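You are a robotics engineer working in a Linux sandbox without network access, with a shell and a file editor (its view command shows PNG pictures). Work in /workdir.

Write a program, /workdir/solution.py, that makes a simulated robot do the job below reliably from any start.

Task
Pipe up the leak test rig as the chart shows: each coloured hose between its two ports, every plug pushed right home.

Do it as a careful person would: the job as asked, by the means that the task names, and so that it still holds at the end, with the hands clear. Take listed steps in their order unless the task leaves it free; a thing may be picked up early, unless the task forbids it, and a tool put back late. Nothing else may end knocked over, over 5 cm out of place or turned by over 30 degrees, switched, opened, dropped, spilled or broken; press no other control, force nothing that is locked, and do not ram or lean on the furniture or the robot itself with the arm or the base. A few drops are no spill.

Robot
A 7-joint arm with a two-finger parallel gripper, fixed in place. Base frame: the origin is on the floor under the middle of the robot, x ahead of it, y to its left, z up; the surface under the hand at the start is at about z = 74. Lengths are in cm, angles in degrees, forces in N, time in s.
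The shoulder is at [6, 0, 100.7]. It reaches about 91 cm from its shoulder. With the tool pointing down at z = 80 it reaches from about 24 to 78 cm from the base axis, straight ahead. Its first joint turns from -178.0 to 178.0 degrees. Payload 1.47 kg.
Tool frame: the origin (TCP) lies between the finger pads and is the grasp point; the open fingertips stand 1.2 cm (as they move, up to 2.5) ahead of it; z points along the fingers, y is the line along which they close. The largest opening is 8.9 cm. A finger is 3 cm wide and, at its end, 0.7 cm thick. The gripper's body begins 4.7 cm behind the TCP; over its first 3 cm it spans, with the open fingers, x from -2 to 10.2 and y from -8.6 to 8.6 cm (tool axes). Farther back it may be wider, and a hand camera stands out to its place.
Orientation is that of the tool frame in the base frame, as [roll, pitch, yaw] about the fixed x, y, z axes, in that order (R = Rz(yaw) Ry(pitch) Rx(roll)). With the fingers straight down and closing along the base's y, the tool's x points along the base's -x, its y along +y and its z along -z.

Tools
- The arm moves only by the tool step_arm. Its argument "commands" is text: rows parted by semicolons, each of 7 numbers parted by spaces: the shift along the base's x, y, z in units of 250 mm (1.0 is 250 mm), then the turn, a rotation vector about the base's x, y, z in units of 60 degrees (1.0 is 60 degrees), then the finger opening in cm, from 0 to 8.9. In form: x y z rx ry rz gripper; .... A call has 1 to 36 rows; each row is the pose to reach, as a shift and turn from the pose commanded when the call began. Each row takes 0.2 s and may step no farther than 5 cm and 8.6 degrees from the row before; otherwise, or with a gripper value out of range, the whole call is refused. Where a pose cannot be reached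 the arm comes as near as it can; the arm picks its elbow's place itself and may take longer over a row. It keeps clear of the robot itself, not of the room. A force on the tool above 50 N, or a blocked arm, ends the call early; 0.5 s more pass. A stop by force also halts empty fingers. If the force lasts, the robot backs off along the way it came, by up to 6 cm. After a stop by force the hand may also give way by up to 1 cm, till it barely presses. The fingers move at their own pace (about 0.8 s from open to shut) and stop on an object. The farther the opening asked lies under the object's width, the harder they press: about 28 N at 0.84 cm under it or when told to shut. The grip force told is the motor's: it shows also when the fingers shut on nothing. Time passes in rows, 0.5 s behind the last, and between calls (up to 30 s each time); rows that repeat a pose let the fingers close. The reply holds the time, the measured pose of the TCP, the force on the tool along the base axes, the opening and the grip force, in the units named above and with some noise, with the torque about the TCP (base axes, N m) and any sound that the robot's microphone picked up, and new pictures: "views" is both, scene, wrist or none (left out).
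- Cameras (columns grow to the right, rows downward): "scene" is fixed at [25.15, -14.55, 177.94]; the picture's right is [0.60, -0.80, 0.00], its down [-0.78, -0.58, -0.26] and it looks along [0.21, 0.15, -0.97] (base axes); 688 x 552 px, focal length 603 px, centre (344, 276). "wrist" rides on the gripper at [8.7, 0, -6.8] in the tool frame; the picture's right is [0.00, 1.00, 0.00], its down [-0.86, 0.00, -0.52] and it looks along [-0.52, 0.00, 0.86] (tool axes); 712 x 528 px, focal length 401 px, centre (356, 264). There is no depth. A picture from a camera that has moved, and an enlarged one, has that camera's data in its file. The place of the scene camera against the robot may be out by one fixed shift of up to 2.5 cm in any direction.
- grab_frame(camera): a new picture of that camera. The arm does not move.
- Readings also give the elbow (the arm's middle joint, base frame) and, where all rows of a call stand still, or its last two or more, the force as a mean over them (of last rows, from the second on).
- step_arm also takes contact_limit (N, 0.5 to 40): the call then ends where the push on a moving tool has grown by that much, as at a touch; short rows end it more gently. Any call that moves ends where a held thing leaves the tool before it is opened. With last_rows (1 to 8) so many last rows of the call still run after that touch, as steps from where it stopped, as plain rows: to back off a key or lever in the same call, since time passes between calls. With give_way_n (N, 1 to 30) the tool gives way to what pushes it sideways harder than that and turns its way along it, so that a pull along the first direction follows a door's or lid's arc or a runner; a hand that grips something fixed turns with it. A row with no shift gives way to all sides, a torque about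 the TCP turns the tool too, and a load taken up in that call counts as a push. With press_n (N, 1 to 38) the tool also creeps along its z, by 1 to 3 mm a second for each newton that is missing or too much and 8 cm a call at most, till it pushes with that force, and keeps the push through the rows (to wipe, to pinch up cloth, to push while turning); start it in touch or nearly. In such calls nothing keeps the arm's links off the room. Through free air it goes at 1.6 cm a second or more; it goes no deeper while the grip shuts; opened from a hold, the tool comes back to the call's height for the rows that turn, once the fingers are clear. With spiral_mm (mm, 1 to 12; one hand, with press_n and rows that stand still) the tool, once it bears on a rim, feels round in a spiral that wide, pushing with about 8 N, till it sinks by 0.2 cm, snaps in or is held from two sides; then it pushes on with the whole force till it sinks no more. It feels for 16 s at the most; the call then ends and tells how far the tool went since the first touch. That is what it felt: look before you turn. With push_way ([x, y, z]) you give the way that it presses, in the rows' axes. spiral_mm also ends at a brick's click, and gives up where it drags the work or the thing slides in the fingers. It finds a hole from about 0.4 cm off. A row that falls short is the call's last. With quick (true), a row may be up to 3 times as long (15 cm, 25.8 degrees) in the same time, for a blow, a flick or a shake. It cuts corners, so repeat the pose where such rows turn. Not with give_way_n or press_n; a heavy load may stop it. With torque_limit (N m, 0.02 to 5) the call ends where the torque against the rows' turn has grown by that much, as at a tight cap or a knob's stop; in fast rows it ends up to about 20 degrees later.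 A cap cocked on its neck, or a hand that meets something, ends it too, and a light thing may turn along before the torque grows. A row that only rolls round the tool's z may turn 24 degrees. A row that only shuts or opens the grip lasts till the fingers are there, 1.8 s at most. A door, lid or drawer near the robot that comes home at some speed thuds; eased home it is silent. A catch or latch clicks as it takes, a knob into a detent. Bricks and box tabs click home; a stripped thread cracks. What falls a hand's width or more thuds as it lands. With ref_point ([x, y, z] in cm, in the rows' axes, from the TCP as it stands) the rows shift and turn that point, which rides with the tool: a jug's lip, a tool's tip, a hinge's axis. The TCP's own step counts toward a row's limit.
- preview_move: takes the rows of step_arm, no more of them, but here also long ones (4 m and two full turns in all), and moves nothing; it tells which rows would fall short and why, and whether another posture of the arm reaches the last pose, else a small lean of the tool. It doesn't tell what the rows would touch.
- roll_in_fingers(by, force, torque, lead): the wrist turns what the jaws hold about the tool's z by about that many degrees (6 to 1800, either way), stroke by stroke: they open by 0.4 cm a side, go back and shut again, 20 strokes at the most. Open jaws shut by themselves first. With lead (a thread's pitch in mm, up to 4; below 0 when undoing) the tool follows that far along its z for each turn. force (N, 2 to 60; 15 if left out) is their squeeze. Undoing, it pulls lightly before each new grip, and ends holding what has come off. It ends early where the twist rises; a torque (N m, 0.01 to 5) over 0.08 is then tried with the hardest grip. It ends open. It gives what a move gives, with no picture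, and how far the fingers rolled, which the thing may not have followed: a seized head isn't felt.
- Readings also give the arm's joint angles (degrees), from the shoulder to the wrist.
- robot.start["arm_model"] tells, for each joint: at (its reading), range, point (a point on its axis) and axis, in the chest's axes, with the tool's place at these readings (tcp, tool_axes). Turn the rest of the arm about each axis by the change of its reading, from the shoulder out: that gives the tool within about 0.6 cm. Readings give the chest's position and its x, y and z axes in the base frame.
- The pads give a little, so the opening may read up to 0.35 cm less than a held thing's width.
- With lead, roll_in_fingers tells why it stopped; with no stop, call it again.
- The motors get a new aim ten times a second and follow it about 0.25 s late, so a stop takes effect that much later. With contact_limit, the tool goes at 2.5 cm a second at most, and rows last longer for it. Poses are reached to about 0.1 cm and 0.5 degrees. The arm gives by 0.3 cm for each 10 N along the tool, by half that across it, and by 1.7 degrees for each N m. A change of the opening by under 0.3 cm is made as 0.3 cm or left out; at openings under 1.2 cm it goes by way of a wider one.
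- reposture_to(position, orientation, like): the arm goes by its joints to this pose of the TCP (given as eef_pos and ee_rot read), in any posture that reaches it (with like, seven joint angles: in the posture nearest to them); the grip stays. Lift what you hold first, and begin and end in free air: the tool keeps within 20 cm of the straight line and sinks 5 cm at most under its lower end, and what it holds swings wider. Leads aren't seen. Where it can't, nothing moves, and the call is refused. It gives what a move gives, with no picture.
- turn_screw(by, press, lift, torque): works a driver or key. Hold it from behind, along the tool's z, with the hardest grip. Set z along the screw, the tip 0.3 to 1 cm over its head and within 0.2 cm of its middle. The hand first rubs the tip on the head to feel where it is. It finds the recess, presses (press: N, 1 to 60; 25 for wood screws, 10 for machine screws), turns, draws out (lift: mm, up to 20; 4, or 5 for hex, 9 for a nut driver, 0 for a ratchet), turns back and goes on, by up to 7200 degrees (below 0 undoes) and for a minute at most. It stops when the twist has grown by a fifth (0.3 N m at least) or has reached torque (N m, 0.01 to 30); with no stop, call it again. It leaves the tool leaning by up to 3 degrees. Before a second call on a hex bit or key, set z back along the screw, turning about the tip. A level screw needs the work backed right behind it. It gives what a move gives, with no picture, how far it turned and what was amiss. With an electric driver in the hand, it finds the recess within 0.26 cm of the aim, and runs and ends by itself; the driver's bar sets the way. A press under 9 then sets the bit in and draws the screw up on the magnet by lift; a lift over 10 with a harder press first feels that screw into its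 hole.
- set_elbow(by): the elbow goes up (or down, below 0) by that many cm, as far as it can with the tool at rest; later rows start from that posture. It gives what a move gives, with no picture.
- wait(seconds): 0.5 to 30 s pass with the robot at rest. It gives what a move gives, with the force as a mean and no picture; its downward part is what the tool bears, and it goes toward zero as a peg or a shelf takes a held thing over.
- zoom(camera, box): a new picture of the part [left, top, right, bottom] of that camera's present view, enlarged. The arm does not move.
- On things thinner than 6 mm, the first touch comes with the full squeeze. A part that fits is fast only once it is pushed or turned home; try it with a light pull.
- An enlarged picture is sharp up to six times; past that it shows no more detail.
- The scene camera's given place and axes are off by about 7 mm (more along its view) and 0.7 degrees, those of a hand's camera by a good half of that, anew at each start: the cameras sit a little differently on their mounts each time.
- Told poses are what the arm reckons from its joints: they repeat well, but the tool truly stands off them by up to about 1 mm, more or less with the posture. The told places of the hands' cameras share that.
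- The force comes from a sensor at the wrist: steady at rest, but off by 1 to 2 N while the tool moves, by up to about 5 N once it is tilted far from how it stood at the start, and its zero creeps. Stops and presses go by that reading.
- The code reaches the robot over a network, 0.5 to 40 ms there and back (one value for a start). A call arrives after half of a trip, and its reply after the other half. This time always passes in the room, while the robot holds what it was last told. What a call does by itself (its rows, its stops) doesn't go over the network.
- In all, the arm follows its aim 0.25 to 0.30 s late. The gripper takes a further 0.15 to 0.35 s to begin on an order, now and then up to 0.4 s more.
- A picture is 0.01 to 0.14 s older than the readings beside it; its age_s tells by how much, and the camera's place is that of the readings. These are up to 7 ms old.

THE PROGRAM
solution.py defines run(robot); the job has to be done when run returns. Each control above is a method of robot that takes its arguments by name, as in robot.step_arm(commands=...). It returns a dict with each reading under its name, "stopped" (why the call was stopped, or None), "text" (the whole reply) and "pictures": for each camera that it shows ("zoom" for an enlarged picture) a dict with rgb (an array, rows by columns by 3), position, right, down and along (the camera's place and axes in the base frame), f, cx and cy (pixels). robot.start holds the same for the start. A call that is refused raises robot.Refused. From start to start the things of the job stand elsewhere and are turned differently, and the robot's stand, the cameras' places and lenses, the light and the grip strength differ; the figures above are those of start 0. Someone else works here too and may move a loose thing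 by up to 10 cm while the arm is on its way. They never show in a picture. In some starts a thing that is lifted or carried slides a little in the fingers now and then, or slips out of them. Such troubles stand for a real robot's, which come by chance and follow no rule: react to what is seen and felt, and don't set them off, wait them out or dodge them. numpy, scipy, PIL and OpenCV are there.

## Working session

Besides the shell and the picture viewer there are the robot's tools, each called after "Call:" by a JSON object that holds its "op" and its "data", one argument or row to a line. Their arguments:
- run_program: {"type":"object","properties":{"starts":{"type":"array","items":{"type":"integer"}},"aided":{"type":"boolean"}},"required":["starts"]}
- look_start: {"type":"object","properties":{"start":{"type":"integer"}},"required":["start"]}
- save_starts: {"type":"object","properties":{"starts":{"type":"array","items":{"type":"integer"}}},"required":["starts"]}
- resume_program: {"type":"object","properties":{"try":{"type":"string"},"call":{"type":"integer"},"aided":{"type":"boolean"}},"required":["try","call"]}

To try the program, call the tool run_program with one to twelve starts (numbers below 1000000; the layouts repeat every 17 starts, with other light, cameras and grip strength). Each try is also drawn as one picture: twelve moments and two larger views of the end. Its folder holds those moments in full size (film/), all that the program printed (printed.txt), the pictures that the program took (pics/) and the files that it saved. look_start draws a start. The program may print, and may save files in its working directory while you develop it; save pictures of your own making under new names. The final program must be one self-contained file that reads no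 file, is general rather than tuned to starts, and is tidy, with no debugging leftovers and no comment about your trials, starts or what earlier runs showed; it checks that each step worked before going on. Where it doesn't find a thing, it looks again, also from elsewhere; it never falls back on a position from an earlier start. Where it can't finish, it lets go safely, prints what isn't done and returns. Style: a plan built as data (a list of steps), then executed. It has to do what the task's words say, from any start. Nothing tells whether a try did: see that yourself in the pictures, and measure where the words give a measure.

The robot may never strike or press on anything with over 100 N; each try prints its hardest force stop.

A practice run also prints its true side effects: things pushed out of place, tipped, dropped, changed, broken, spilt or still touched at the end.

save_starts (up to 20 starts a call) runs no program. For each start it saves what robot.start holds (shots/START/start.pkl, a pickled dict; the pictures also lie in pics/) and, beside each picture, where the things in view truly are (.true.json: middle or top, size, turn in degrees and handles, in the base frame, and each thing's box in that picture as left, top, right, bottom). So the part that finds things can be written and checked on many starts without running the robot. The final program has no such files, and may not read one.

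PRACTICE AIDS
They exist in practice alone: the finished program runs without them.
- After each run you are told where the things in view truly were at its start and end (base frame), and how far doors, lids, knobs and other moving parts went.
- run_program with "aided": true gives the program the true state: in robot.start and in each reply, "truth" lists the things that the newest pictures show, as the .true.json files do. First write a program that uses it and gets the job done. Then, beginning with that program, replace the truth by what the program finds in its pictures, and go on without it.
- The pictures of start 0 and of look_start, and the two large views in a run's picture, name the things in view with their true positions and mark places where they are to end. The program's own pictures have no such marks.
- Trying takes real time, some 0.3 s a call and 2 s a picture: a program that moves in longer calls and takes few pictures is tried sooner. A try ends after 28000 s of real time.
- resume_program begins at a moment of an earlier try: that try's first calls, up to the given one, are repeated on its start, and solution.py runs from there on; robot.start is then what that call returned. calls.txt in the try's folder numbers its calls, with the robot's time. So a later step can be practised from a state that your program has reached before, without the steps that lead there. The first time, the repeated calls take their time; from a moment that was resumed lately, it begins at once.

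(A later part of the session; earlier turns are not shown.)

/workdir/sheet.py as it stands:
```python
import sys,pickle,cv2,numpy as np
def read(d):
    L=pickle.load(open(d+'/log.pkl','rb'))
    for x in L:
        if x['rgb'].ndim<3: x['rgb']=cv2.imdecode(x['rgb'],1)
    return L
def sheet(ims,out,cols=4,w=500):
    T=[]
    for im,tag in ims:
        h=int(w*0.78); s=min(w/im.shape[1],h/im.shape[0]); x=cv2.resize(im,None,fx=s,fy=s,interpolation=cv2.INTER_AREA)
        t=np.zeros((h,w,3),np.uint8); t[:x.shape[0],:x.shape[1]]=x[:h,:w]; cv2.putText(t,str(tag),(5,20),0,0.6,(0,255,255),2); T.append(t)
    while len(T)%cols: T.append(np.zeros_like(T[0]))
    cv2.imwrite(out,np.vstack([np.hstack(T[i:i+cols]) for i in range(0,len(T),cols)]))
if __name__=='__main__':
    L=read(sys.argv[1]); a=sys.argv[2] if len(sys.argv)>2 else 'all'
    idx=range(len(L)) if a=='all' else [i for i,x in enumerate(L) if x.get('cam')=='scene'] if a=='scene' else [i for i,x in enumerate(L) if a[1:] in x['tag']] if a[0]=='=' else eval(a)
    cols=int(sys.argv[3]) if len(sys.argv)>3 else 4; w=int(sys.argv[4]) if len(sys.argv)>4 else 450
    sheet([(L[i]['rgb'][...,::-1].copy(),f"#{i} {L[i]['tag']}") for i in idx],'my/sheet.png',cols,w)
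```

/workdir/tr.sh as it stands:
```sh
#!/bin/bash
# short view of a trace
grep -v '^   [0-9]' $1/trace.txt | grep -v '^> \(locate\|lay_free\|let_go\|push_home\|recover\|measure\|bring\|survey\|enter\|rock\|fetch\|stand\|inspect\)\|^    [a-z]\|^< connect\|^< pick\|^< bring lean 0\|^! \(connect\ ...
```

Call:
{"op": "run_program", "data": {
  "starts": [8,13,11,2],
  "aided": true
}}

```text
start 8: the program ran to its end; ended at 1256 s after 986 calls; force stops 0; side effects: none; picture: runs/019_start8/film.png
truly, at the start (base frame, cm): blue air hose middle [29.8, 65.6, 75.2]; blue hose plug middle [26.0, 60.4, 74.7], turned -40.0 degrees; blue hose plug middle [29.2, 57.6, 74.7], turned -41.0 degrees; red air hose middle [68.2, 30.3, 75.0]; red hose plug middle [60.1, 24.5, 74.9], turned 116.0 degrees; red hose plug middle [61.2, 22.2, 74.7], turned 144.0 degrees; yellow air hose middle [22.5, 72.5, 74.5]; yellow hose plug middle [11.7, 69.8, 74.8], turned -65.0 degrees; yellow hose plug middle [14.5, 65.5, 75.2], turned -63.0 degrees; green air hose middle [18.0, 68.2, 74.5]; green hose plug middle [14.0, 58.7, 74.7], turned -11.0 degrees; green hose plug middle [17.2, 57.3, 74.7], turned -12.0 degrees; white air hose middle [66.7, 23.0, 74.9]; white hose plug middle [66.1, 12.5, 74.8], turned 8.0 degrees; white hose plug middle [69.5, 12.7, 74.8], turned 4.0 degrees; hose chart middle [50.5, 65.2, 87.3], turned -41.0 degrees
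truly, at the end (base frame, cm): blue air hose middle [32.9, 48.8, 84.0]; blue hose plug middle [31.2, 49.0, 79.2], turned -121.0 degrees; blue hose plug middle [32.6, 46.5, 77.2], turned -134.0 degrees; red air hose middle [44.8, 42.8, 88.7]; red hose plug middle [44.4, 48.3, 79.6], turned -135.0 degrees; red hose plug middle [39.7, 39.1, 79.2], turned 27.0 degrees; yellow air hose middle [44.9, 42.5, 82.3]; yellow hose plug middle [34.7, 44.1, 79.2], turned -125.0 degrees; yellow hose plug middle [47.9, 44.8, 79.6], turned 150.0 degrees; green air hose middle [56.7, 35.0, 84.4]; green hose plug middle [51.6, 27.2, 79.3], turned 78.0 degrees; green hose plug middle [51.4, 41.2, 79.6], turned -139.0 degrees; white air hose middle [49.9, 36.6, 88.6]; white hose plug middle [48.4, 30.4, 79.2], turned -112.0 degrees; white hose plug middle [54.9, 37.7, 79.6], turned 27.0 degrees
connect yellow SHUT: the arm cannot get there
connect green SENSE: something is under the fingers
connect green SENSE: something is under the fingers
connect green C: no loose green plug was found
connect green C: the plug is no longer where it was seen
connect green C: the plug is no longer where it was seen
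connect white FILL: the arm cannot get there
connect red OPEN: the arm cannot get there
connect blue IN: the plug lies amid the rig
connect blue IN: the plug lies amid the rig
connect blue IN: no loose blue plug was found
connect blue IN: no loose blue plug was found
connect blue IN: the fingers did not shut on the plug alone
Not done: connect blue IN
filled 9 {} clock 1256.3 calls 972 real 1951

start 13: the program ran to its end; ended at 906 s after 726 calls; force stops 0; side effects: none; picture: runs/019_start13/film.png
truly, at the start (base frame, cm): blue air hose middle [28.2, 54.1, 74.3]; blue hose plug middle [19.0, 51.1, 74.7], turned -80.0 degrees; blue hose plug middle [19.8, 47.0, 74.7], turned -80.0 degrees; red air hose middle [67.2, 22.5, 74.5]; red hose plug middle [56.2, 22.0, 74.7], turned -77.0 degrees; red hose plug middle [57.9, 17.4, 74.8], turned -74.0 degrees; yellow air hose middle [17.1, 58.3, 74.7]; yellow hose plug middle [7.7, 53.0, 74.7], turned -47.0 degrees; yellow hose plug middle [10.5, 49.9, 74.7], turned -47.0 degrees; green air hose middle [20.2, 70.3, 74.3]; green hose plug middle [14.7, 61.0, 74.7], turned -19.0 degrees; green hose plug middle [18.7, 59.6, 74.7], turned -19.0 degrees; white air hose middle [58.1, 18.1, 74.3]; white hose plug middle [47.4, 17.0, 74.7], turned -74.0 degrees; white hose plug middle [48.7, 13.0, 74.7], turned -73.0 degrees
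truly, at the end (base frame, cm): blue air hose middle [36.4, 55.6, 83.6]; blue hose plug middle [31.2, 49.0, 79.2], turned -146.0 degrees; blue hose plug middle [40.8, 51.8, 79.6], turned -110.0 degrees; red air hose middle [39.0, 43.9, 86.5]; red hose plug middle [44.3, 48.3, 79.6], turned 29.0 degrees; red hose plug middle [39.7, 39.1, 79.2], turned -88.0 degrees; yellow air hose middle [41.1, 41.3, 84.9]; yellow hose plug middle [34.7, 44.0, 79.3], turned -52.0 degrees; yellow hose plug middle [47.9, 44.7, 79.6], turned 34.0 degrees; green air hose middle [56.3, 35.6, 82.8]; green hose plug middle [51.4, 41.2, 79.6], turned -63.0 degrees; green hose plug middle [51.6, 27.2, 79.2], turned 43.0 degrees; white air hose middle [50.1, 36.5, 88.5]; white hose plug middle [48.4, 30.4, 79.2], turned -120.0 degrees; white hose plug middle [54.9, 37.7, 79.7], turned -25.0 degrees
connect red OPEN: the arm cannot get there
connect red A: something is under the fingers
connect green SENSE: the plug slipped out
connect green C: the plug did not snap in
All five hoses are piped up.
filled 10 {} clock 906.4 calls 721 real 1540

start 11: the program ran to its end; ended at 816 s after 666 calls; force stops 0; side effects: none; picture: runs/019_start11/film.png
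truly, at the start (base frame, cm): blue air hose middle [26.5, 64.3, 74.4]; blue hose plug middle [16.3, 60.7, 74.8], turned -60.0 degrees; blue hose plug middle [18.5, 57.0, 74.7], turned -59.0 degrees; red air hose middle [59.5, 26.9, 74.3]; red hose plug middle [50.4, 21.3, 74.7], turned -47.0 degrees; red hose plug middle [53.2, 18.2, 74.7], turned -47.0 degrees; yellow air hose middle [6.7, 56.3, 74.3]; yellow hose plug middle [-3.8, 57.1, 74.7], turned -79.0 degrees; yellow hose plug middle [-3.7, 52.3, 74.7], turned -81.0 degrees; green air hose middle [13.5, 57.1, 74.5]; green hose plug middle [4.6, 51.0, 74.8], turned -45.0 degrees; green hose plug middle [7.2, 48.4, 74.7], turned -47.0 degrees; white air hose middle [75.8, 15.3, 74.3]; white hose plug middle [65.1, 15.8, 74.7], turned -81.0 degrees; white hose plug middle [65.7, 11.6, 74.7], turned -81.0 degrees; hose chart middle [63.2, 53.1, 87.3], turned -53.0 degrees
truly, at the end (base frame, cm): blue air hose middle [30.3, 55.3, 84.8]; blue hose plug middle [24.1, 49.0, 79.2], turned -134.0 degrees; blue hose plug middle [33.7, 51.9, 79.7], turned -127.0 degrees; red air hose middle [36.9, 43.3, 89.2]; red hose plug middle [37.3, 48.3, 79.7], turned -91.0 degrees; red hose plug middle [32.6, 39.1, 79.2], turned 24.0 degrees; yellow air hose middle [35.8, 40.5, 85.4]; yellow hose plug middle [40.8, 44.8, 79.6], turned -74.0 degrees; yellow hose plug middle [27.7, 44.0, 79.2], turned 48.0 degrees; green air hose middle [46.8, 36.6, 81.7]; green hose plug middle [44.4, 41.2, 79.6], turned 92.0 degrees; green hose plug middle [44.5, 27.2, 79.3], turned 55.0 degrees; white air hose middle [47.4, 30.5, 85.6]; white hose plug middle [41.3, 30.4, 79.3], turned -117.0 degrees; white hose plug middle [47.9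, 37.6, 79.7], turned 144.0 degrees
connect green SENSE: the arm cannot get there
connect green C: no loose green plug was found
connect white D: the plug did not snap in
All five hoses are piped up.
filled 10 {} clock 816.2 calls 656 real 1409

start 2: the program ran to its end; ended at 1199 s after 931 calls; force stops 1, the hardest at 50 N; side effects: none; picture: runs/019_start2/film.png
truly, at the start (base frame, cm): blue air hose middle [31.1, 44.1, 74.4]; blue hose plug middle [28.1, 38.9, 74.7], turned -70.0 degrees; blue hose plug middle [29.5, 34.9, 74.7], turned -70.0 degrees; red air hose middle [57.9, 20.0, 74.3]; red hose plug middle [48.2, 14.7, 74.7], turned -36.0 degrees; red hose plug middle [51.6, 12.2, 74.7], turned -36.0 degrees; yellow air hose middle [16.2, 62.6, 74.5]; yellow hose plug middle [6.9, 57.3, 74.7], turned -50.0 degrees; yellow hose plug middle [8.8, 55.0, 74.7], turned -54.0 degrees; green air hose middle [21.7, 56.7, 74.3]; green hose plug middle [17.2, 46.8, 74.7], turned -15.0 degrees; green hose plug middle [21.3, 46.1, 74.7], turned -14.0 degrees; white air hose middle [79.0, 28.9, 74.3]; white hose plug middle [74.2, 19.3, 74.7], turned -16.0 degrees; white hose plug middle [78.2, 18.2, 74.7], turned -16.0 degrees
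truly, at the end (base frame, cm): blue air hose middle [43.1, 53.1, 80.9]; blue hose plug middle [47.9, 51.8, 79.6], turned -140.0 degrees; blue hose plug middle [38.3, 49.0, 79.2], turned -142.0 degrees; red air hose middle [54.4, 42.8, 84.0]; red hose plug middle [51.4, 48.3, 79.6], turned 14.0 degrees; red hose plug middle [46.8, 39.1, 79.2], turned 34.0 degrees; yellow air hose middle [48.7, 39.8, 84.0]; yellow hose plug middle [55.0, 44.7, 79.6], turned 105.0 degrees; yellow hose plug middle [41.8, 44.0, 79.2], turned -34.0 degrees; green air hose middle [63.1, 35.9, 85.4]; green hose plug middle [58.5, 41.2, 79.6], turned 44.0 degrees; green hose plug middle [58.7, 27.2, 79.2], turned 33.0 degrees; white air hose middle [57.5, 36.4, 88.7]; white hose plug middle [55.5, 30.4, 79.2], turned -120.0 degrees; white hose plug middle [62.0, 37.7, 79.6], turned -6.0 degrees
connect blue IN: the plug does not lie fit for a grasp
connect blue IN: the fingers did not shut on the plug alone
connect blue IN: the plug does not lie fit for a grasp
connect blue IN: the fingers did not shut on the plug alone
connect yellow SHUT: something is under the fingers
connect yellow SHUT: the arm cannot get there
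connect yellow SHUT: the hand was stopped at the port
connect white FILL: the arm cannot get there
connect white FILL: something is under the fingers
All five hoses are piped up.
filled 10 {} clock 1198.7 calls 921 real 1904
```

```bash
cd /workdir; for s in 8 13; do echo "== $s"; ./tr.sh runs/019_start$s 1100; done
```

```text
== 8
< survey [47.91 44.81 73.96] -45.1 order ['yellow', 'green', 'white', 'red', 'blue'] mount[0.32 -0.18 0.16][0.34 0.05 -0.07]
SHUT:; yellow [-43.3 -7.9 1.0] az-110 dip4 s1.00 | yellow [-38.3 -9.0 1.4] az-108 dip2 s1.00; pick a90 r-10 k0 cost1.3; > put_down None ; yellow [-42.0 -13.9 1.1] az-137 dip3 s1.00 | yellow [-38.0 -16.0 1.1] az-131 dip6 s1.00; pick a30 r10 k0 cost1.2; REFUSED reposture_to it found no way there; nothing moved; REFUSED reposture_to it found no way there; nothing moved; REFUSED reposture_to it found no way there; nothing moved; ! lay_free_end the arm cannot get there; > put_down None 
SHUT:; yellow [-30.9 -10.5 1.0] az150 dip-1 s1.00 | yellow [-35.4 -19.7 0.9] az171 dip-0 s1.00; pick a36 r10 k6 cost3.4; < lay_free_end sense -1; lean -180; [-0.58 0.12 3.07] ang37.8 y0.122 s3.76 err[0.15 -0.12 -0.04] T4; enter 0.94 off[0.22 0.25 0.00] n8; rock 2.12 n8
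B:; yellow [-5.3 -16.6 2.2] az-4 dip85 s0.76; pick a30 r120 k0 cost1.0; lean -180; [-0.56 0.05 2.89] ang31.9 y0.052 s3.27 err[0.17 -0.13 -0.10] T1; enter 0.95 off[0.23 0.08 0.00] n28; rock 2.07 n8
SENSE:; green [-36.2 -16.3 1.0] az-121 dip-5 s0.99 | green [-33.4 -17.3 0.8] az-89 dip0 s0.97; pick a42 r-10 k-12 op2.3 cost12.1; ! pick something is under the fingers; ! fetch something is under the fingers
SENSE:; green [-36.3 -16.0 0.9] az-125 dip-7 s0.98 | green [-33.4 -17.1 0.8] az-91 dip-0 s0.96; pick a42 r-10 k6 op2.3 cost8.4; ! pick something is under the fingers; ! fetch something is under the fingers
SENSE:; green [-33.1 -17.3 0.8] az-90 dip-1 s0.98 | green [-36.3 -16.2 1.0] az-123 dip-6 s0.97; pick a42 r0 k0 op2.3 cost9.4; < lay_free_end sense -1; lean -160; [-0.27 0.03 2.99] ang43.9 y0.035 s3.73 err[0.11 0.04 -0.03] T2; enter 0.94 off[0.10 0.04 0.00] n4; rock 1.98 n5
C:; ! locate no loose green plug was found; ! fetch no loose green plug was found
C:; green [18.7 -11.3 2.4] az-143 dip79 s0.81; pick a30 r-165 k0 cost1.5; ! pick the plug is no longer where it was seen; ! fetch the plug is no longer where it was seen
C:; > unplug green SENSE ; < lay_free_end sense -1; lean -180; [-0.44 0.05 2.80] ang29.9 y0.052 s3.57 err[0.02 0.09 0.03] T1; enter 0.93 off[-0.01 0.16 0.00] n4; rock 2.01 n5
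C:; green [19.2 -14.7 2.3] az-111 dip59 s0.89; pick a30 r-105 k0 cost1.8; ! pick the plug is no longer where it was seen; ! fetch the plug is no longer where it was seen
C:; green [17.8 -16.6 1.7] az-121 dip46 s0.88; pick a30 r-45 k0 cost1.0; [-0.61 -0.00 2.78] ang32.4 y0.000 s0.00 err[-0.03 0.07 0.05] T2; enter 0.87 off[-0.16 -0.06 0.00] n20; rock 1.97 n6
FILL:; white [35.8 -9.9 0.9] az-38 dip0 s0.99 | white [38.0 -7.4 0.9] az-42 dip-1 s0.97; pick a42 r0 k0 cost1.8; REFUSED reposture_to it found no way there; nothing moved; REFUSED reposture_to it found no way there; nothing moved; REFUSED reposture_to it found no way there; nothing moved; ! lay_free_end the arm cannot get there; > put_down None 
FILL:; white [35.1 -0.0 0.9] az16 dip2 s1.00 | white [35.9 -13.1 1.0] az-22 dip10 s0.96; pick a30 r0 k0 cost1.7; REFUSED reposture_to it found no way there; nothing moved; REFUSED reposture_to it found no way there; nothing moved; < lay_free_end sense -1; lean -180; [-0.57 0.03 2.82] ang32.2 y0.035 s2.88 err[0.10 0.05 0.02] T1; enter 0.90 off[0.08 0.09 0.00] n4; rock 2.03 n5
D:; white [7.8 -21.3 1.0] az-152 dip19 s1.00; pick a42 r-45 k0 op2.3 cost3.1; lean -20; [-0.09 -0.00 3.08] ang44.4 y0.000 s0.00 err[-0.06 0.05 0.01] T2; enter 0.90 off[0.04 -0.01 0.00] n4; rock 1.96 n6
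OPEN:; red [28.1 -10.3 0.7] az-133 dip-1 s1.00 | red [25.4 -7.8 0.7] az-131 dip-1 s0.98; pick a90 r0 k0 cost2.2; > put_down None ; red [27.0 -14.0 0.9] az179 dip1 s0.99 | red [28.3 -7.8 0.9] az170 dip-0 s0.99; pick a30 r10 k-6 cost2.3; REFUSED reposture_to it found no way there; nothing moved; REFUSED reposture_to it found no way there; nothing moved; REFUSED reposture_to it found no way there; nothing moved; ! lay_free_end the arm cannot get there; > put_down None 
OPEN:; red [23.9 -14.0 0.9] az137 dip2 s0.97 | red [28.3 -9.8 0.9] az134 dip0 s0.95; pick a30 r0 k0 cost1.6; < lay_free_end sense 1; lean -20; [-0.66 -0.01 2.79] ang32.2 y-0.017 s3.90 err[0.03 -0.03 -0.06] T2; enter 0.90 off[-0.01 -0.09 0.00] n4; rock 2.09 n10
A:; red [-6.2 -17.9 1.5] az-46 dip34 s1.00; pick a30 r32 k0 cost0.5; lean -180; [-0.58 0.00 2.78] ang32.1 y0.000 s0.00 err[-0.00 -0.07 0.08] T2; enter 0.81 off[0.18 -0.14 0.00] n28; rock 1.92 n7
AIR:; blue [-22.3 -4.3 0.9] az-85 dip0 s0.97 | blue [-26.4 -5.0 0.9] az-87 dip0 s0.97; pick a75 r0 k0 cost1.6; > put_down None ; blue [-17.5 -19.0 0.8] az-66 dip-0 s1.00 | blue [-24.0 -23.0 0.8] az-90 dip1 s1.00; pick a30 r0 k0 cost4.9; < lay_free_end sense -1; lean -180; [-0.57 0.00 2.88] ang32.0 y0.000 s0.00 err[0.02 -0.04 -0.36] T1; enter 1.21 off[-0.04 0.04 0.00] n5; rock 2.01 n8
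IN:; blue [-10.5 -6.3 2.7] az112 dip46 s0.75; ! fetch the plug lies amid the rig
IN:; > unplug blue AIR ; < lay_free_end sense -1; lean -180; [-0.62 0.05 2.72] ang30.0 y0.070 s3.18 err[-0.00 0.06 -0.02] T1; enter 0.87 off[0.04 0.11 0.00] n4; rock 1.90 n5
IN:; blue [-10.4 -6.6 2.9] az120 dip52 s0.81; ! fetch the plug lies amid the rig
IN:; > unplug blue AIR ; < lay_free_end sense 1; lean -80; [-0.64 0.04 2.74] ang29.9 y0.052 s3.35 err[-0.01 0.01 0.11] T0; enter 0.82 off[-0.18 -0.05 0.00] n4; rock 1.89 n6
IN:; ! locate no loose blue plug was found; ! fetch no loose blue plug was found
IN:; REFUSED reposture_to it found no way there; nothing moved; REFUSED reposture_to it found no way there; nothing moved; REFUSED reposture_to it found no way there; nothing moved; ! locate no loose blue plug was found; ! fetch no loose blue plug was found
IN:; > unplug blue AIR ; ! unplug the fingers did not shut on the plug alone; > check_ports ; lift blue None ('[-2.33 3.72 -4.36]', 84); lift red 0.1 ('[0.02 -0.05 0.04]', 1); lift red 0.1 ('[-0.00 -0.07 0.04]', 0); lift yellow -0.0 ('[-0.01 -0.01 0.04]', 1); lift yellow -0.0 ('[-0.06 -0.03 0.04]', 1); lift green 0.2 ('[-0.04 -0.07 0.04]', 1); lift green 0.2 ('[0.04 -0.07 0.14]', 1); lift white 0.1 ('[0.02 -0.06 0.04]', 1); lift white 0.1 ('[-0.07 -0.03 0.04]', 0)
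AIR:; blue [-26.8 -6.1 0.7] az-144 dip-1 s1.00 | blue [-19.0 -7.7 0.8] az-106 dip5 s1.00; pick a90 r0 k-12 cost1.8; > put_down None ; blue [-32.9 -14.0 0.9] az-149 dip-0 s1.00 | blue [-19.5 -12.4 0.9] az-53 dip0 s0.96; pick a30 r0 k0 cost3.0; < lay_free_end sense -1; lean -180; [-0.76 0.01 2.78] ang32.0 y0.017 s3.28 err[0.00 0.06 0.06] T1; enter 0.89 off[0.03 0.01 0.00] n4; rock 1.85 n5; > check_ports ; lift blue 0.1 ('[-0.03 -0.08 0.04]', 1); lift red -0.0 ('[0.02 -0.05 0.04]', 1); lift red 0.1 ('[-0.00 -0.07 0.04]', 0); lift yellow -0.0 ('[-0.01 -0.01 0.04]', 1); lift yellow -0.1 ('[-0.06 -0.03 0.04]', 1); lift green 0.2 ('[-0.04 -0.07 0.04]', 1); lift green 0.3 ('[0.04 -0.07 0.14]', 1); lift white 0.1 ('[0.02 -0.06 0.04]', 1); lift white 0.1 ('[-0.07 -0.03 0.04]', 0); 

== 13
< survey [47.84 44.68 73.98] -45.0 order ['blue', 'red', 'yellow', 'green', 'white'] mount[-0.26 -0.05 -0.31][-0.07 -0.06 -0.12]
AIR:; blue [-25.0 -16.0 0.9] az-124 dip0 s1.00 | blue [-21.5 -18.3 0.9] az-124 dip0 s1.00; pick a42 r-10 k12 cost6.6; < lay_free_end sense -1; lean -180; [-0.28 0.11 3.04] ang44.3 y0.139 s4.12 err[0.03 -0.03 0.06] T8; enter 0.90 off[0.02 0.09 0.00] n4; rock 2.05 n6
IN:; blue [-4.8 -16.3 1.3] az-111 dip24 s1.00; pick a42 r0 k0 cost4.5; lean -180; [-0.21 -0.03 2.93] ang44.3 y-0.035 s3.62 err[-0.09 0.01 0.05] T3; enter 0.84 off[-0.04 -0.03 0.00] n4; rock 1.89 n10
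OPEN:; red [26.4 -12.3 1.0] az-119 dip3 s1.00 | red [22.0 -10.3 0.9] az-122 dip0 s1.00; pick a75 r10 k0 cost0.8; > put_down None ; red [31.5 -5.4 0.9] az156 dip0 s1.00 | red [30.2 -14.2 1.4] az176 dip-1 s1.00; pick a30 r0 k0 cost1.7; REFUSED reposture_to it found no way there; nothing moved; REFUSED reposture_to it found no way there; nothing moved; REFUSED reposture_to it found no way there; nothing moved; ! lay_free_end the arm cannot get there; > put_down None 
OPEN:; red [30.4 -16.0 0.9] az166 dip0 s0.87 | red [30.7 -13.8 1.4] az135 dip2 s0.87; pick a36 r32 k-6 cost6.3; < lay_free_end sense -1; lean -160; [-0.68 -0.13 3.31] ang37.6 y-0.139 s3.46 err[0.04 0.05 -0.04] T5; enter 0.93 off[-0.03 0.03 0.00] n4; rock 2.04 n6
A:; red [0.4 -11.9 2.3] az-74 dip38 s0.93; pick a75 r15 k0 sh1.0 cost9.4; ! pick something is under the fingers; ! fetch something is under the fingers
A:; red [0.5 -11.9 2.3] az-75 dip36 s0.93; pick a75 r-20 k-12 op2.3 sh1.0 cost6.3; > put_down OPEN ; red [1.6 -15.0 2.3] az-45 dip70 s0.84; pick a30 r105 k-6 cost7.4; [-0.55 0.00 2.86] ang32.2 y0.000 s3.98 err[-0.03 0.04 -0.00] T3; enter 0.99 off[-0.02 -0.06 0.00] n5; rock 2.04 n7
SHUT:; yellow [-34.2 -22.7 0.9] az-92 dip1 s1.00 | yellow [-30.1 -22.8 1.0] az-92 dip1 s0.99; pick a36 r0 k0 cost3.8; < lay_free_end sense -1; lean -100; [-0.43 0.00 2.79] ang38.1 y0.000 s3.82 err[-0.09 -0.06 -0.06] T4; enter 0.94 off[0.10 0.23 0.00] n8; rock 1.86 n14
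B:; yellow [-7.2 -33.4 -1.4] az-109 dip44 s0.91; pick a30 r0 k0 cost0.4; [-0.59 0.03 2.80] ang32.2 y0.035 s3.94 err[0.03 -0.08 0.01] T4; enter 0.93 off[-0.10 -0.00 0.00] n4; rock 2.00 n7
SENSE:; green [-34.9 -12.1 0.8] az-64 dip-0 s0.96 | green [-31.1 -10.2 0.9] az-64 dip0 s0.95; pick a75 r10 k0 cost0.9; > put_down None ; green [-36.6 -18.4 0.9] az-124 dip-0 s0.98 | green [-27.2 -23.0 0.9] az-97 dip0 s0.97; pick a30 r0 k0 cost1.3; ! pick the plug slipped out; ! fetch the plug slipped out
SENSE:; green [-36.7 -18.6 0.9] az-133 dip0 s0.98 | green [-29.3 -23.1 0.9] az-115 dip1 s0.97; pick a42 r0 k0 cost1.7; REFUSED reposture_to it found no way there; nothing moved; REFUSED reposture_to it found no way there; nothing moved; < lay_free_end sense 1; [-0.25 0.03 2.87] ang44.4 y0.035 s3.29 err[-0.03 -0.01 -0.02] T1; enter 0.87 off[-0.04 -0.05 0.00] n4; rock 1.91 n6
C:; green [17.0 -21.0 1.1] az-23 dip20 s0.93; pick a30 r10 k0 cost1.1; [-0.59 0.00 2.81] ang31.8 y0.000 s0.00 err[0.06 -0.02 0.01] T2; enter 0.61 off[-0.04 0.47 0.00] n11; ! rock_home the plug did not snap in; > put_down SENSE 
C:; green [28.6 -14.3 1.1] az3 dip20 s0.97; pick a30 r0 k0 cost4.6; [-0.60 0.00 2.80] ang32.4 y0.000 s0.00 err[0.05 -0.06 -0.11] T3; enter 1.10 off[0.01 -0.04 0.00] n5; rock 2.07 n7
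FILL:; white [22.0 -21.1 0.9] az-128 dip0 s1.00 | white [19.9 -19.2 0.9] az-126 dip-0 s1.00; pick a30 r0 k-6 op2.3 cost4.6; < lay_free_end sense -1; lean -160; [-0.59 -0.00 2.87] ang32.3 y0.000 s0.00 err[0.17 0.06 0.01] T4; enter 1.01 off[0.14 0.25 0.00] n8; rock 2.07 n5
D:; white [14.1 -33.3 -1.8] az-102 dip50 s0.89; pick a42 r-30 k0 cost2.1; lean -20; [-0.19 0.16 3.01] ang44.1 y0.174 s3.38 err[-0.13 -0.15 -0.05] T3; enter 0.87 off[-0.30 -0.43 0.00] n60; rock 2.00 n6; > check_ports ; lift blue 0.1 ('[0.03 0.05 0.02]', 1); lift blue 0.2 ('[0.05 0.08 0.02]', 1); lift red -0.0 ('[-0.00 0.09 0.02]', 0); lift red 0.1 ('[0.07 0.08 0.02]', 0); lift yellow -0.0 ('[0.01 0.03 0.12]', 0); lift yellow -0.0 ('[0.06 0.02 0.02]', 1); lift green 0.1 ('[0.03 0.06 0.02]', 1); lift green 0.2 ('[0.09 0.06 0.02]', 0); lift white 0.4 ('[0.07 0.07 0.02]', 1); lift white 0.3 ('[-0.01 0.09 0.12]', 1); 
```

```bash
cd /workdir; for s in 11 2; do echo "== $s"; ./tr.sh runs/019_start$s 1100; done; grep -h -B3 -A1 REFUSED runs/019_start13/trace.txt | cut -c1-260 | head -20
```

```text
== 11
< survey [40.77 44.86 73.84] -45.0 order ['green', 'yellow', 'red', 'blue', 'white'] mount[0.24 0.30 0.10][-0.11 0.13 -0.26]
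SENSE:; green [-30.0 -21.3 0.9] az-90 dip2 s1.00 | green [-26.4 -21.4 0.9] az-92 dip-0 s1.00; pick a36 r0 k0 cost1.0; REFUSED reposture_to it found no way there; nothing moved; REFUSED reposture_to it found no way there; nothing moved; REFUSED reposture_to it found no way there; nothing moved; ! lay_free_end the arm cannot get there; > put_down None 
SENSE:; green [-23.1 -22.1 1.0] az-158 dip0 s0.96 | green [-25.2 -13.8 1.1] az-177 dip5 s0.93; pick a30 r0 k0 cost0.5; < lay_free_end sense 1; [-0.60 -0.02 2.89] ang32.3 y-0.017 s3.45 err[0.10 -0.02 -0.13] T0; enter 0.94 off[0.08 0.08 0.00] n4; rock 1.82 n5
C:; ! locate no loose green plug was found; ! fetch no loose green plug was found
C:; green [9.5 -19.4 2.6] az-79 dip79 s0.78; pick a30 r90 k0 cost0.9; lean -180; [-0.55 0.02 2.88] ang32.1 y0.017 s3.72 err[0.02 -0.02 -0.10] T1; enter 0.89 off[0.06 -0.02 0.00] n4; rock 2.00 n6
SHUT:; yellow [-36.9 -26.2 0.9] az-125 dip-0 s0.99 | yellow [-40.4 -23.1 0.9] az-125 dip-1 s0.97; pick a30 r0 k0 cost0.9; REFUSED reposture_to it found no way there; nothing moved; REFUSED reposture_to it found no way there; nothing moved; < lay_free_end sense 1; [-0.65 -0.01 2.73] ang32.1 y-0.017 s3.89 err[-0.03 0.09 -0.18] T2; enter 0.86 off[0.05 -0.01 0.00] n4; rock 1.92 n5
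B:; yellow [-10.2 -33.8 -2.5] az-79 dip52 s0.77; pick a36 r30 k0 cost1.8; lean -180; [-0.26 0.02 3.09] ang37.9 y0.017 s4.03 err[-0.09 0.13 -0.07] T4; enter 0.79 off[0.06 0.08 0.00] n4; rock 1.91 n10
OPEN:; red [23.4 -10.1 0.9] az-92 dip0 s1.00 | red [27.5 -10.2 0.9] az-92 dip-1 s1.00; pick a75 r10 k12 cost2.4; > put_down None ; red [21.6 -21.2 1.0] az-86 dip1 s1.00 | red [29.8 -20.0 1.0] az-67 dip-0 s1.00; pick a36 r0 k0 cost2.0; < lay_free_end sense 1; lean -20; [-0.44 0.01 2.81] ang38.3 y0.017 s3.78 err[-0.00 -0.02 -0.05] T1; enter 1.10 off[0.11 -0.06 0.00] n5; rock 1.72 n3
A:; REFUSED reposture_to it found no way there; nothing moved; REFUSED reposture_to it found no way there; nothing moved; REFUSED reposture_to it found no way there; nothing moved; red [-6.6 -33.4 -1.4] az-79 dip46 s0.89; pick a30 r30 k0 cost0.7; lean -180; [-0.58 -0.00 2.89] ang32.1 y0.000 s0.00 err[-0.03 -0.04 -0.16] T6; enter 0.93 off[0.36 -0.11 0.00] n28; rock 2.01 n7
AIR:; blue [-19.6 -17.1 0.9] az-59 dip-2 s0.95 | blue [-24.9 -20.0 0.9] az-66 dip-0 s0.92; pick a42 r0 k-6 cost4.2; < lay_free_end sense -1; lean -180; [-0.19 -0.00 3.09] ang44.0 y0.000 s0.00 err[0.05 0.10 -0.11] T6; enter 0.97 off[0.11 0.31 0.00] n8; rock 2.04 n5
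IN:; blue [-10.2 -15.2 2.3] az-148 dip60 s0.80; pick a36 r0 k0 cost6.2; lean -180; [-0.36 0.00 2.80] ang38.1 y0.000 s0.00 err[-0.01 0.01 -0.17] T1; enter 0.78 off[0.05 0.11 0.00] n4; rock 1.77 n5
FILL:; white [41.0 -6.0 0.9] az-126 dip0 s1.00 | white [37.7 -3.5 0.9] az-126 dip1 s1.00; pick a105 r-10 k0 cost3.1; > put_down None ; white [35.8 -13.8 1.0] az-30 dip-0 s1.00 | white [38.0 -6.5 1.0] az-15 dip0 s1.00; pick a30 r0 k0 cost0.8; REFUSED reposture_to it found no way there; nothing moved; REFUSED reposture_to it found no way there; nothing moved; < lay_free_end sense -1; lean -160; [-0.53 0.01 2.75] ang32.6 y0.017 s3.30 err[0.03 0.01 -0.07] T2; enter 0.85 off[-0.03 -0.06 0.00] n4; rock 1.88 n6
D:; white [7.2 -20.7 1.1] az-157 dip14 s1.00; pick a30 r0 k0 cost4.5; [-0.66 -0.01 2.79] ang32.1 y-0.017 s3.23 err[-0.01 0.08 -0.06] T0; enter 0.82 off[0.05 -0.04 0.00] n4; ! rock_home the plug did not snap in; > put_down FILL 
D:; white [7.2 -17.1 0.9] az120 dip-0 s0.92; pick a75 r10 k0 cost4.2; > put_down FILL ; white [5.3 -17.0 1.0] az132 dip2 s0.91; pick a36 r10 k6 cost4.8; [-0.73 0.01 3.05] ang37.9 y0.017 s3.14 err[-0.05 0.05 -0.09] T3; enter 0.84 off[0.06 0.03 0.00] n4; rock 1.81 n6; > check_ports ; lift blue 0.2 ('[0.00 -0.02 0.26]', 1); lift blue 0.1 ('[0.02 -0.09 0.16]', 1); lift red 0.2 ('[0.07 -0.09 0.26]', 1); lift red -0.0 ('[0.03 -0.09 0.16]', 1); lift yellow -0.1 ('[0.08 -0.14 0.16]', 1); lift yellow -0.0 ('[0.03 -0.06 0.16]', 1); lift green 0.1 ('[0.09 -0.12 0.16]', 1); lift green 0.1 ('[0.04 -0.12 0.26]', 0); lift white 0.2 ('[0.05 -0.19 0.26]', 1); lift white -0.0 ('[0.03 -0.10 0.26]', 1); 

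== 2
< survey [55.00 44.79 73.93] -45.0 order ['blue', 'red', 'yellow', 'green', 'white'] mount[0.26 0.26 0.75][-0.13 0.07 0.28]
AIR:; blue [-11.1 -25.0 0.9] az-115 dip1 s1.00 | blue [-14.9 -23.3 0.9] az-115 dip1 s1.00; pick a36 r0 k0 cost5.0; < lay_free_end sense 1; [-0.32 -0.02 2.89] ang38.0 y-0.017 s4.15 err[-0.05 0.00 -0.07] T1; enter 0.81 off[0.01 -0.02 0.00] n4; rock 1.87 n6
IN:; blue [-10.9 -22.6 0.9] az-76 dip-0 s1.00; pick a120 r-10 k0 cost2.7; > put_down AIR ; blue [-9.0 -22.5 0.9] az-68 dip0 s1.00; pick a105 r-10 k0 cost2.4; > put_down AIR ; blue [-9.3 -22.7 0.9] az-68 dip-0 s1.00; pick a75 r-10 k0 cost2.6; > put_down AIR ; ! fetch the plug does not lie fit for a grasp
IN:; blue [-12.0 -22.7 0.9] az-77 dip1 s0.89; pick a75 r10 k0 cost1.1; > put_down AIR ; blue [-20.7 -17.7 1.1] az-124 dip19 s0.97; pick a42 r-45 k0 op2.3 cost5.9; ! pick the fingers did not shut on the plug alone; ! fetch the fingers did not shut on the plug alone
IN:; > unplug blue AIR ; < lay_free_end sense 1; [-0.51 -0.00 2.91] ang29.9 y-0.000 s3.82 err[0.07 -0.00 -0.04] T2; enter 0.90 off[-0.11 -0.11 0.00] n4; rock 2.01 n6
IN:; blue [-9.0 -19.5 0.9] az-65 dip5 s1.00; pick a105 r0 k0 cost1.8; > put_down AIR ; blue [-12.2 -22.7 0.9] az-79 dip-1 s1.00; pick a105 r-10 k12 cost3.0; > put_down AIR ; blue [-12.1 -22.8 1.0] az-79 dip0 s1.00; pick a105 r-10 k12 cost3.0; > put_down AIR ; ! fetch the plug does not lie fit for a grasp
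IN:; blue [-12.2 -22.7 0.9] az-78 dip1 s1.00; pick a105 r10 k12 cost3.5; > put_down AIR ; blue [-20.5 -16.1 1.0] az-140 dip8 s0.99; pick a42 r-20 k6 cost7.3; ! pick the fingers did not shut on the plug alone; ! fetch the fingers did not shut on the plug alone
IN:; > unplug blue AIR ; < lay_free_end sense -1; lean -180; [-0.49 0.02 2.81] ang30.0 y0.017 s3.68 err[0.01 0.05 -0.06] T2; enter 0.89 off[0.01 0.06 0.00] n4; rock 2.02 n6
IN:; blue [-17.7 -17.4 1.0] az-135 dip5 s0.96; pick a75 r0 k0 sh1.0 cost1.2; > put_down AIR ; blue [-17.4 -21.9 0.9] az-136 dip1 s0.99; pick a36 r-10 k0 cost2.0; lean -180; [-0.57 0.00 3.04] ang38.1 y0.000 s0.00 err[-0.02 -0.03 -0.03] T0; enter 0.96 off[-0.04 -0.04 0.00] n4; rock 2.00 n7
OPEN:; red [16.5 -26.1 0.9] az-81 dip1 s1.00 | red [20.7 -25.5 0.9] az-81 dip1 s1.00; pick a42 r10 k0 cost2.4; < lay_free_end sense 1; lean -20; [-0.24 -0.00 3.23] ang44.1 y-0.000 s4.18 err[0.01 -0.04 -0.04] T1; enter 0.93 off[0.01 -0.01 0.00] n4; rock 1.95 n5
A:; red [-7.8 -14.7 2.1] az-47 dip52 s0.95; pick a30 r-15 k6 cost6.9; [-0.46 0.04 2.87] ang32.0 y0.035 s3.98 err[-0.07 0.12 -0.12] T3; enter 0.93 off[-0.29 -0.05 0.00] n17; rock 2.03 n6
SHUT:; yellow [-39.9 -25.5 0.8] az-99 dip0 s1.00 | yellow [-42.9 -25.2 0.8] az-95 dip0 s1.00; pick a42 r-10 k0 cost5.4; ! pick something is under the fingers; ! fetch something is under the fingers
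SHUT:; yellow [-39.9 -25.5 0.9] az-99 dip-0 s1.00 | yellow [-42.9 -25.2 0.9] az-96 dip-0 s1.00; pick a42 r0 k0 op2.3 cost6.4; REFUSED reposture_to it found no way there; nothing moved; REFUSED reposture_to it found no way there; nothing moved; REFUSED reposture_to it found no way there; nothing moved; ! lay_free_end the arm cannot get there; > put_down None 
SHUT:; yellow [-38.9 -19.7 0.9] az-124 dip3 s1.00 | yellow [-36.0 -23.1 0.9] az-133 dip4 s1.00; pick a30 r-10 k0 cost3.7; < lay_free_end sense -1; lean -100; [-0.70 0.02 2.94] ang32.0 y0.017 s4.21 err[0.15 0.08 -0.09] T3; enter 0.97 off[0.06 0.28 0.00] n8; ! rock_home the hand was stopped at the port; > put_down None ; > check_ports ; lift blue 0.1 ('[-0.01 -0.03 0.07]', 1); lift blue 0.3 ('[-0.02 -0.06 0.07]', 1); lift red 0.1 ('[0.00 -0.03 0.07]', 0); lift red -0.1 ('[-0.06 -0.03 0.07]', 0)
SHUT:; yellow [-3.0 -22.7 1.0] az-149 dip5 s0.98 | yellow [-3.2 -19.5 0.9] az169 dip1 s0.98; pick a30 r20 k6 op2.3 cost6.5; < lay_free_end sense -1; lean -100; [-0.96 0.08 2.98] ang31.9 y0.105 s4.04 err[-0.01 -0.06 0.03] T7; enter 0.81 off[0.00 0.01 0.00] n4; rock 1.96 n7
B:; yellow [-1.6 -14.6 2.1] az-105 dip56 s0.99; pick a42 r15 k0 cost8.6; lean -20; [-0.07 -0.04 3.08] ang44.0 y-0.035 s4.13 err[-0.03 0.06 -0.04] T1; enter 0.88 off[-0.07 0.11 0.00] n4; rock 1.99 n6
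SENSE:; green [-26.8 -24.4 0.9] az-55 dip-0 s1.00 | green [-24.7 -23.0 0.9] az-59 dip0 s1.00; pick a42 r-10 k0 op2.3 cost3.4; REFUSED reposture_to it found no way there; nothing moved; REFUSED reposture_to it found no way there; nothing moved; < lay_free_end sense 1; [-0.26 -0.03 3.20] ang44.1 y-0.035 s3.79 err[-0.12 0.13 -0.08] T0; enter 0.95 off[-0.24 0.00 0.00] n16; rock 2.11 n5
C:; green [15.1 -19.1 1.8] az-17 dip42 s0.84; pick a30 r30 k0 cost1.0; [-0.65 0.00 2.75] ang31.8 y0.000 s0.00 err[-0.00 0.01 0.02] T2; enter 0.91 off[0.01 -0.13 0.00] n4; rock 1.97 n8
FILL:; white [35.3 -2.4 0.9] az-61 dip-2 s1.00 | white [31.6 -4.5 0.8] az-60 dip-3 s1.00; pick a120 r10 k0 cost3.5; > put_down None ; white [38.9 -3.1 0.9] az17 dip1 s1.00 | white [39.1 -16.9 0.9] az-25 dip0 s0.99; pick a30 r0 k0 cost1.0; REFUSED reposture_to it found no way there; nothing moved; REFUSED reposture_to it found no way there; nothing moved; REFUSED reposture_to it found no way there; nothing moved; ! lay_free_end the arm cannot get there; > put_down None 
FILL:; white [35.6 -17.2 0.9] az-0 dip0 s0.96 | white [35.8 -15.3 0.9] az-15 dip-0 s0.95; pick a42 r0 k6 op2.3 cost10.7; ! pick something is under the fingers; ! fetch something is under the fingers
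FILL:; white [35.6 -17.2 0.9] az0 dip0 s1.00 | white [36.0 -15.0 0.9] az-11 dip0 s1.00; pick a36 r0 k0 op2.3 cost8.2; REFUSED reposture_to it found no way there; nothing moved; REFUSED reposture_to it found no way there; nothing moved; < lay_free_end sense -1; lean -160; [-0.37 -0.00 2.93] ang38.2 y0.000 s0.00 err[0.04 -0.04 -0.07] T2; enter 0.97 off[0.23 0.06 0.00] n8; rock 2.01 n7
D:; white [11.3 -33.3 -1.4] az-114 dip42 s0.88; pick a42 r-30 k-6 cost4.3; lean -20; [-0.15 -0.12 2.97] ang43.8 y-0.122 s3.17 err[0.02 0.03 0.00] T6; enter 0.79 off[0.00 0.04 0.00] n4; rock 1.90 n7; > check_ports ; lift blue 0.2 ('[-0.01 -0.03 0.07]', 1); lift blue 0.2 ('[-0.02 -0.06 0.07]', 1); lift red 0.1 ('[0.00 -0.03 0.07]', 1); lift red -0.0 ('[-0.06 -0.03 0.07]', 0); lift yellow -0.1 ('[-0.04 -0.08 0.07]', 0); lift yellow -0.0 ('[0.00 -0.09 0.07]', 0); lift green 0.2 ('[-0.03 -0.06 0.07]', 1); lift green 0.2 ('[0.02 -0.06 0.07]', 1); lift white 0.1 ('[-0.07 -0.03 0.07]', 0); lift white 0.3 ('[0.00 -0.04 0.07]', 1); 

< pick held [-0.58 -0.00 2.93] ang32.0 y0.000 s0.00
> lay_free_end red OPEN 
   137 step_a 36  180.7 [58.61, 13.52, 105.68] [-147, -36, 91] F [-0.3, 0.2, -0.6] op 1.48 q [-5, 58, 17, 24, 26, 130, -82]  {'out of reach, approached as far as the arm can': 'row 14 (row 14: the arm is stretched; short by 0.3 cm and 7.0 degrees)'}
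   REFUSED reposture_to it found no way there; nothing moved
   REFUSED reposture_to it found no way there; nothing moved
   REFUSED reposture_to it found no way there; nothing moved
! lay_free_end the arm cannot get there
--
< pick held [-0.12 0.00 3.00] ang44.4 y0.000 s0.00
> lay_free_end green SENSE 
   419 step_a 36  569.1 [13.7, 50.55, 107.11] [-146, 5, 137] F [-0.4, 0.3, -0.7] op 1.48 q [75, 52, -2, 22, 18, 137, -53]  {'out of reach, approached as far as the arm can': 'row 20 (row 20: the arm is stretched; short by 0.4 cm and 7.0 degrees)'}
   REFUSED reposture_to it found no way there; nothing moved
   REFUSED reposture_to it found no way there; nothing moved
   420 repost 1  571.1 [25.95, 47.0, 108.73] [-172, 23, 83] F [-0.4, 0.5, -0.5] op 1.48 q [67, 36, -1, 45, 2, 123, -15]  
```

```bash
cd /workdir; python - <<'EOF'
import sheet,subprocess
L=sheet.read('runs/019_start8')
idx=[i for i,x in enumerate(L) if x.get('cam')=='scene']
print([(i,L[i]['tag']) for i in idx])
EOF
python sheet.py runs/019_start8 scene 7 280
```

```text
[(13, '46 FAIL lay_free_end'), (17, '68 /lay_free_end'), (18, '70 /bring'), (20, '100 /connect'), (26, '124 /bring'), (28, '175 /connect'), (32, '187 FAIL pick'), (36, '205 FAIL pick'), (40, '224 /lay_free_end'), (41, '226 /bring'), (43, '249 /connect'), (52, '271 FAIL locate'), (56, '282 FAIL pick'), (57, '297 /lay_free_end'), (58, '299 /bring'), (60, '322 /connect'), (64, '334 FAIL pick'), (68, '355 /bring'), (70, '396 /connect'), (74, '412 FAIL lay_free_end'), (78, '438 /lay_free_end'), (79, '440 /bring'), (81, '463 /connect'), (85, '480 /bring'), (87, '505 /connect'), (94, '540 FAIL lay_free_end'), (98, '565 /lay_free_end'), (99, '567 /bring'), (101, '595 /connect'), (105, '612 /bring'), (107, '662 /connect'), (114, '697 /lay_free_end'),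 (115, '699 /bring'), (117, '726 /connect'), (128, '763 /lay_free_end'), (129, '765 /bring'), (131, '788 /connect'), (138, '813 /lay_free_end'), (139, '816 /bring'), (141, '841 /connect'), (152, '866 FAIL locate'), (160, '887 FAIL locate'), (161, '894 FAIL unplug'), (170, '941 /lay_free_end'), (171, '943 /bring'), (173, '966 /connect')]
```

View /workdir/my/sheet.png

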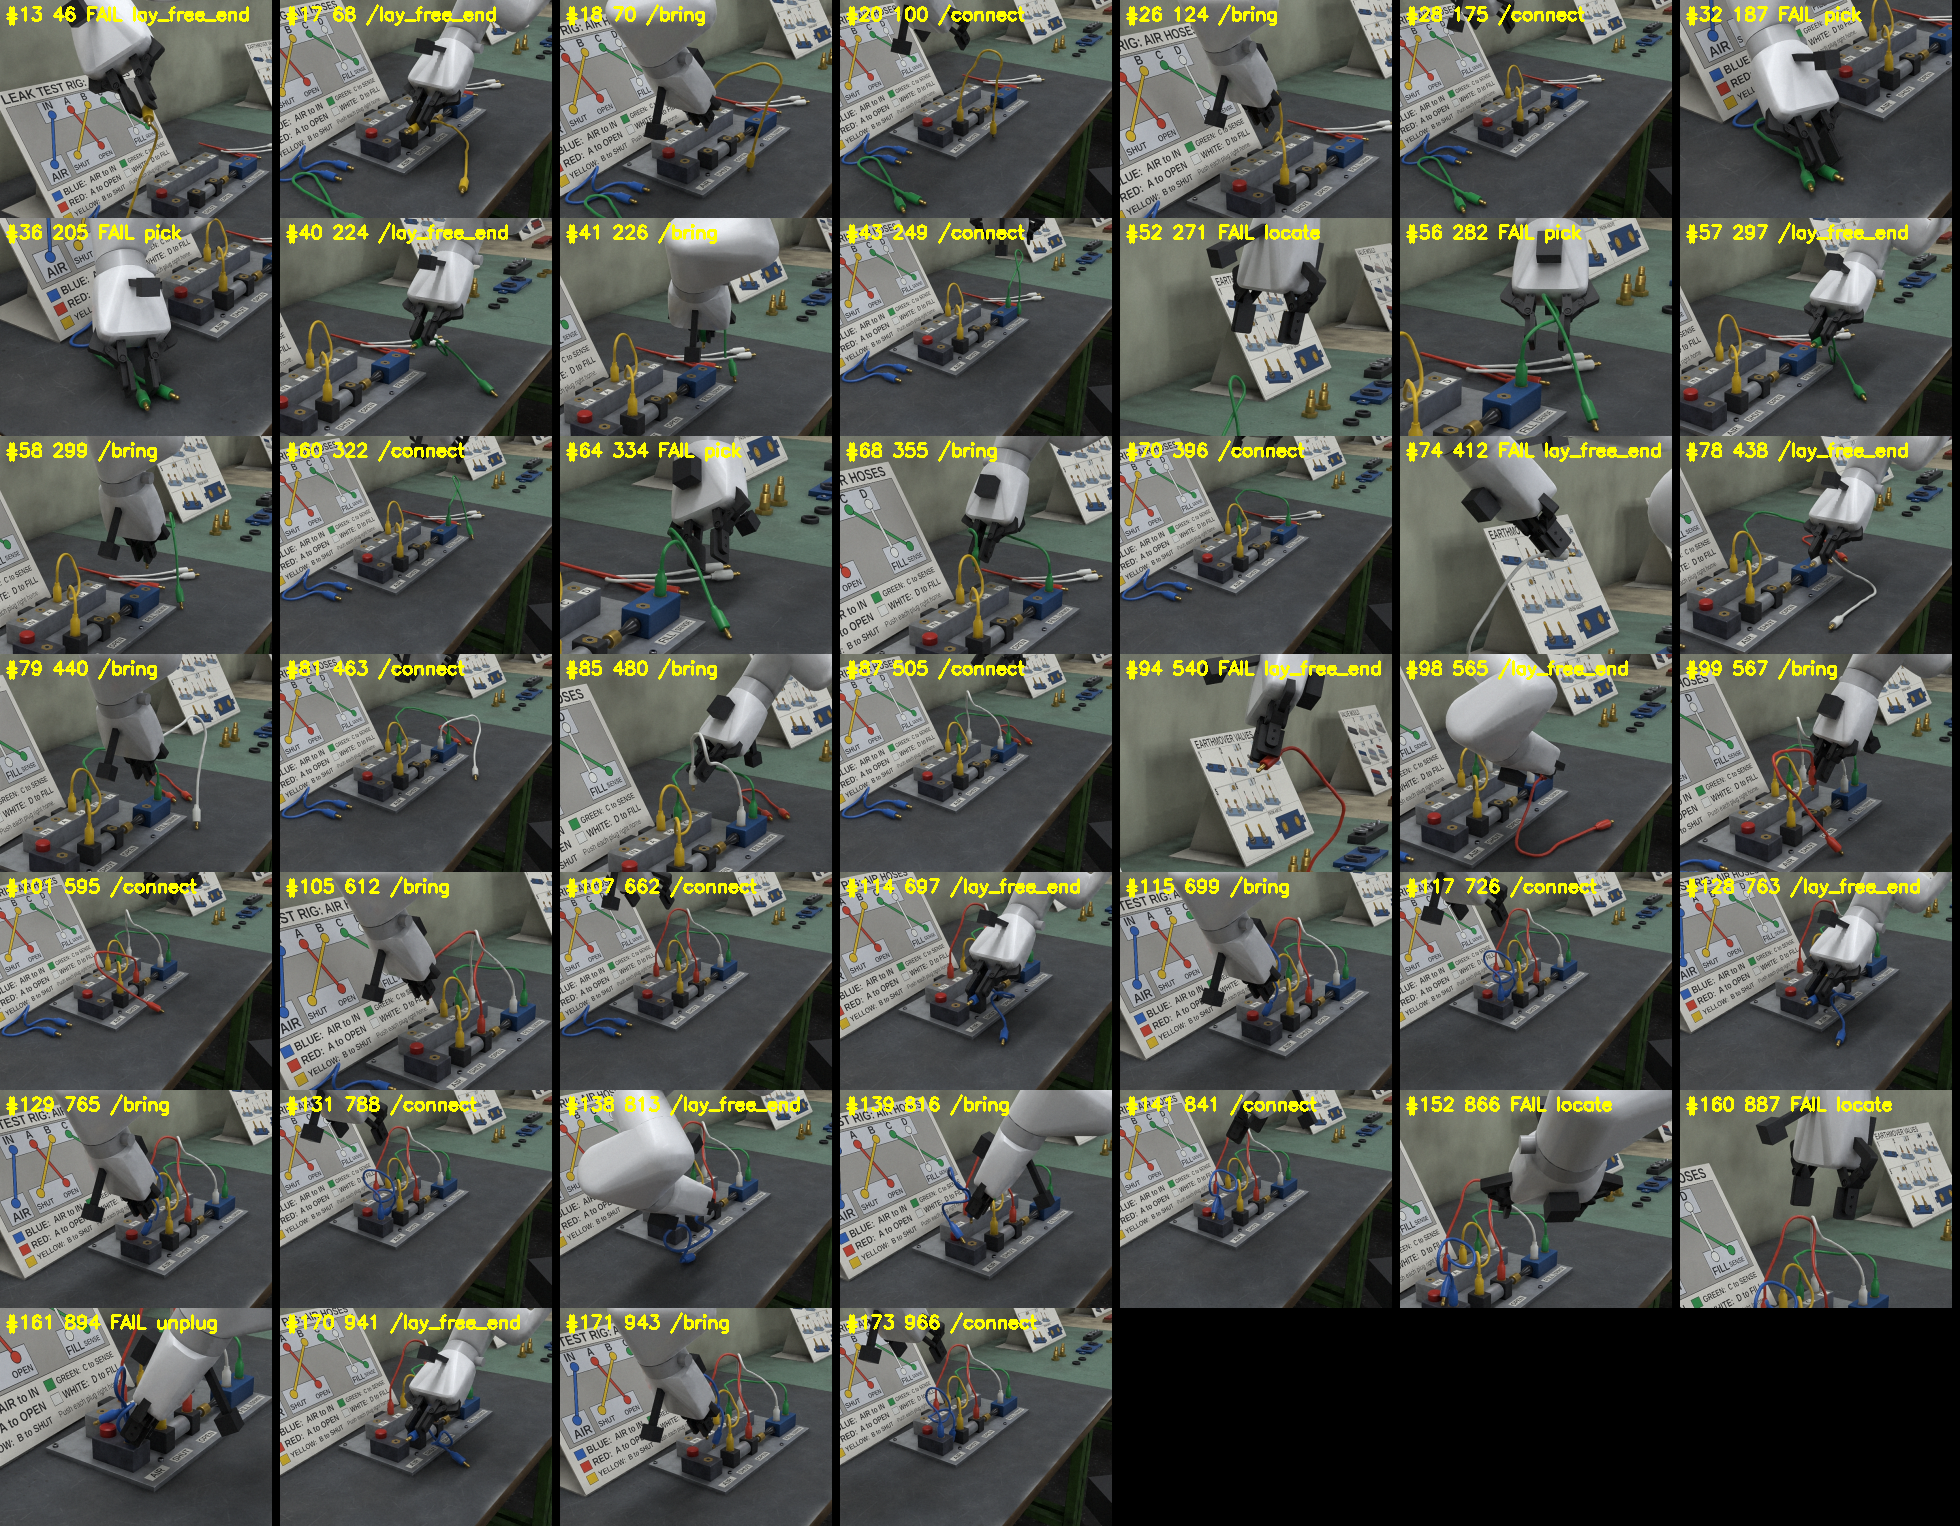

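```bash
cd /workdir; python sheet.py runs/019_start8 "[6,44,45,53,54,55,61,62,63,108,111,112,118,119,142,143]" 4 480
```

```text
(no output)
```

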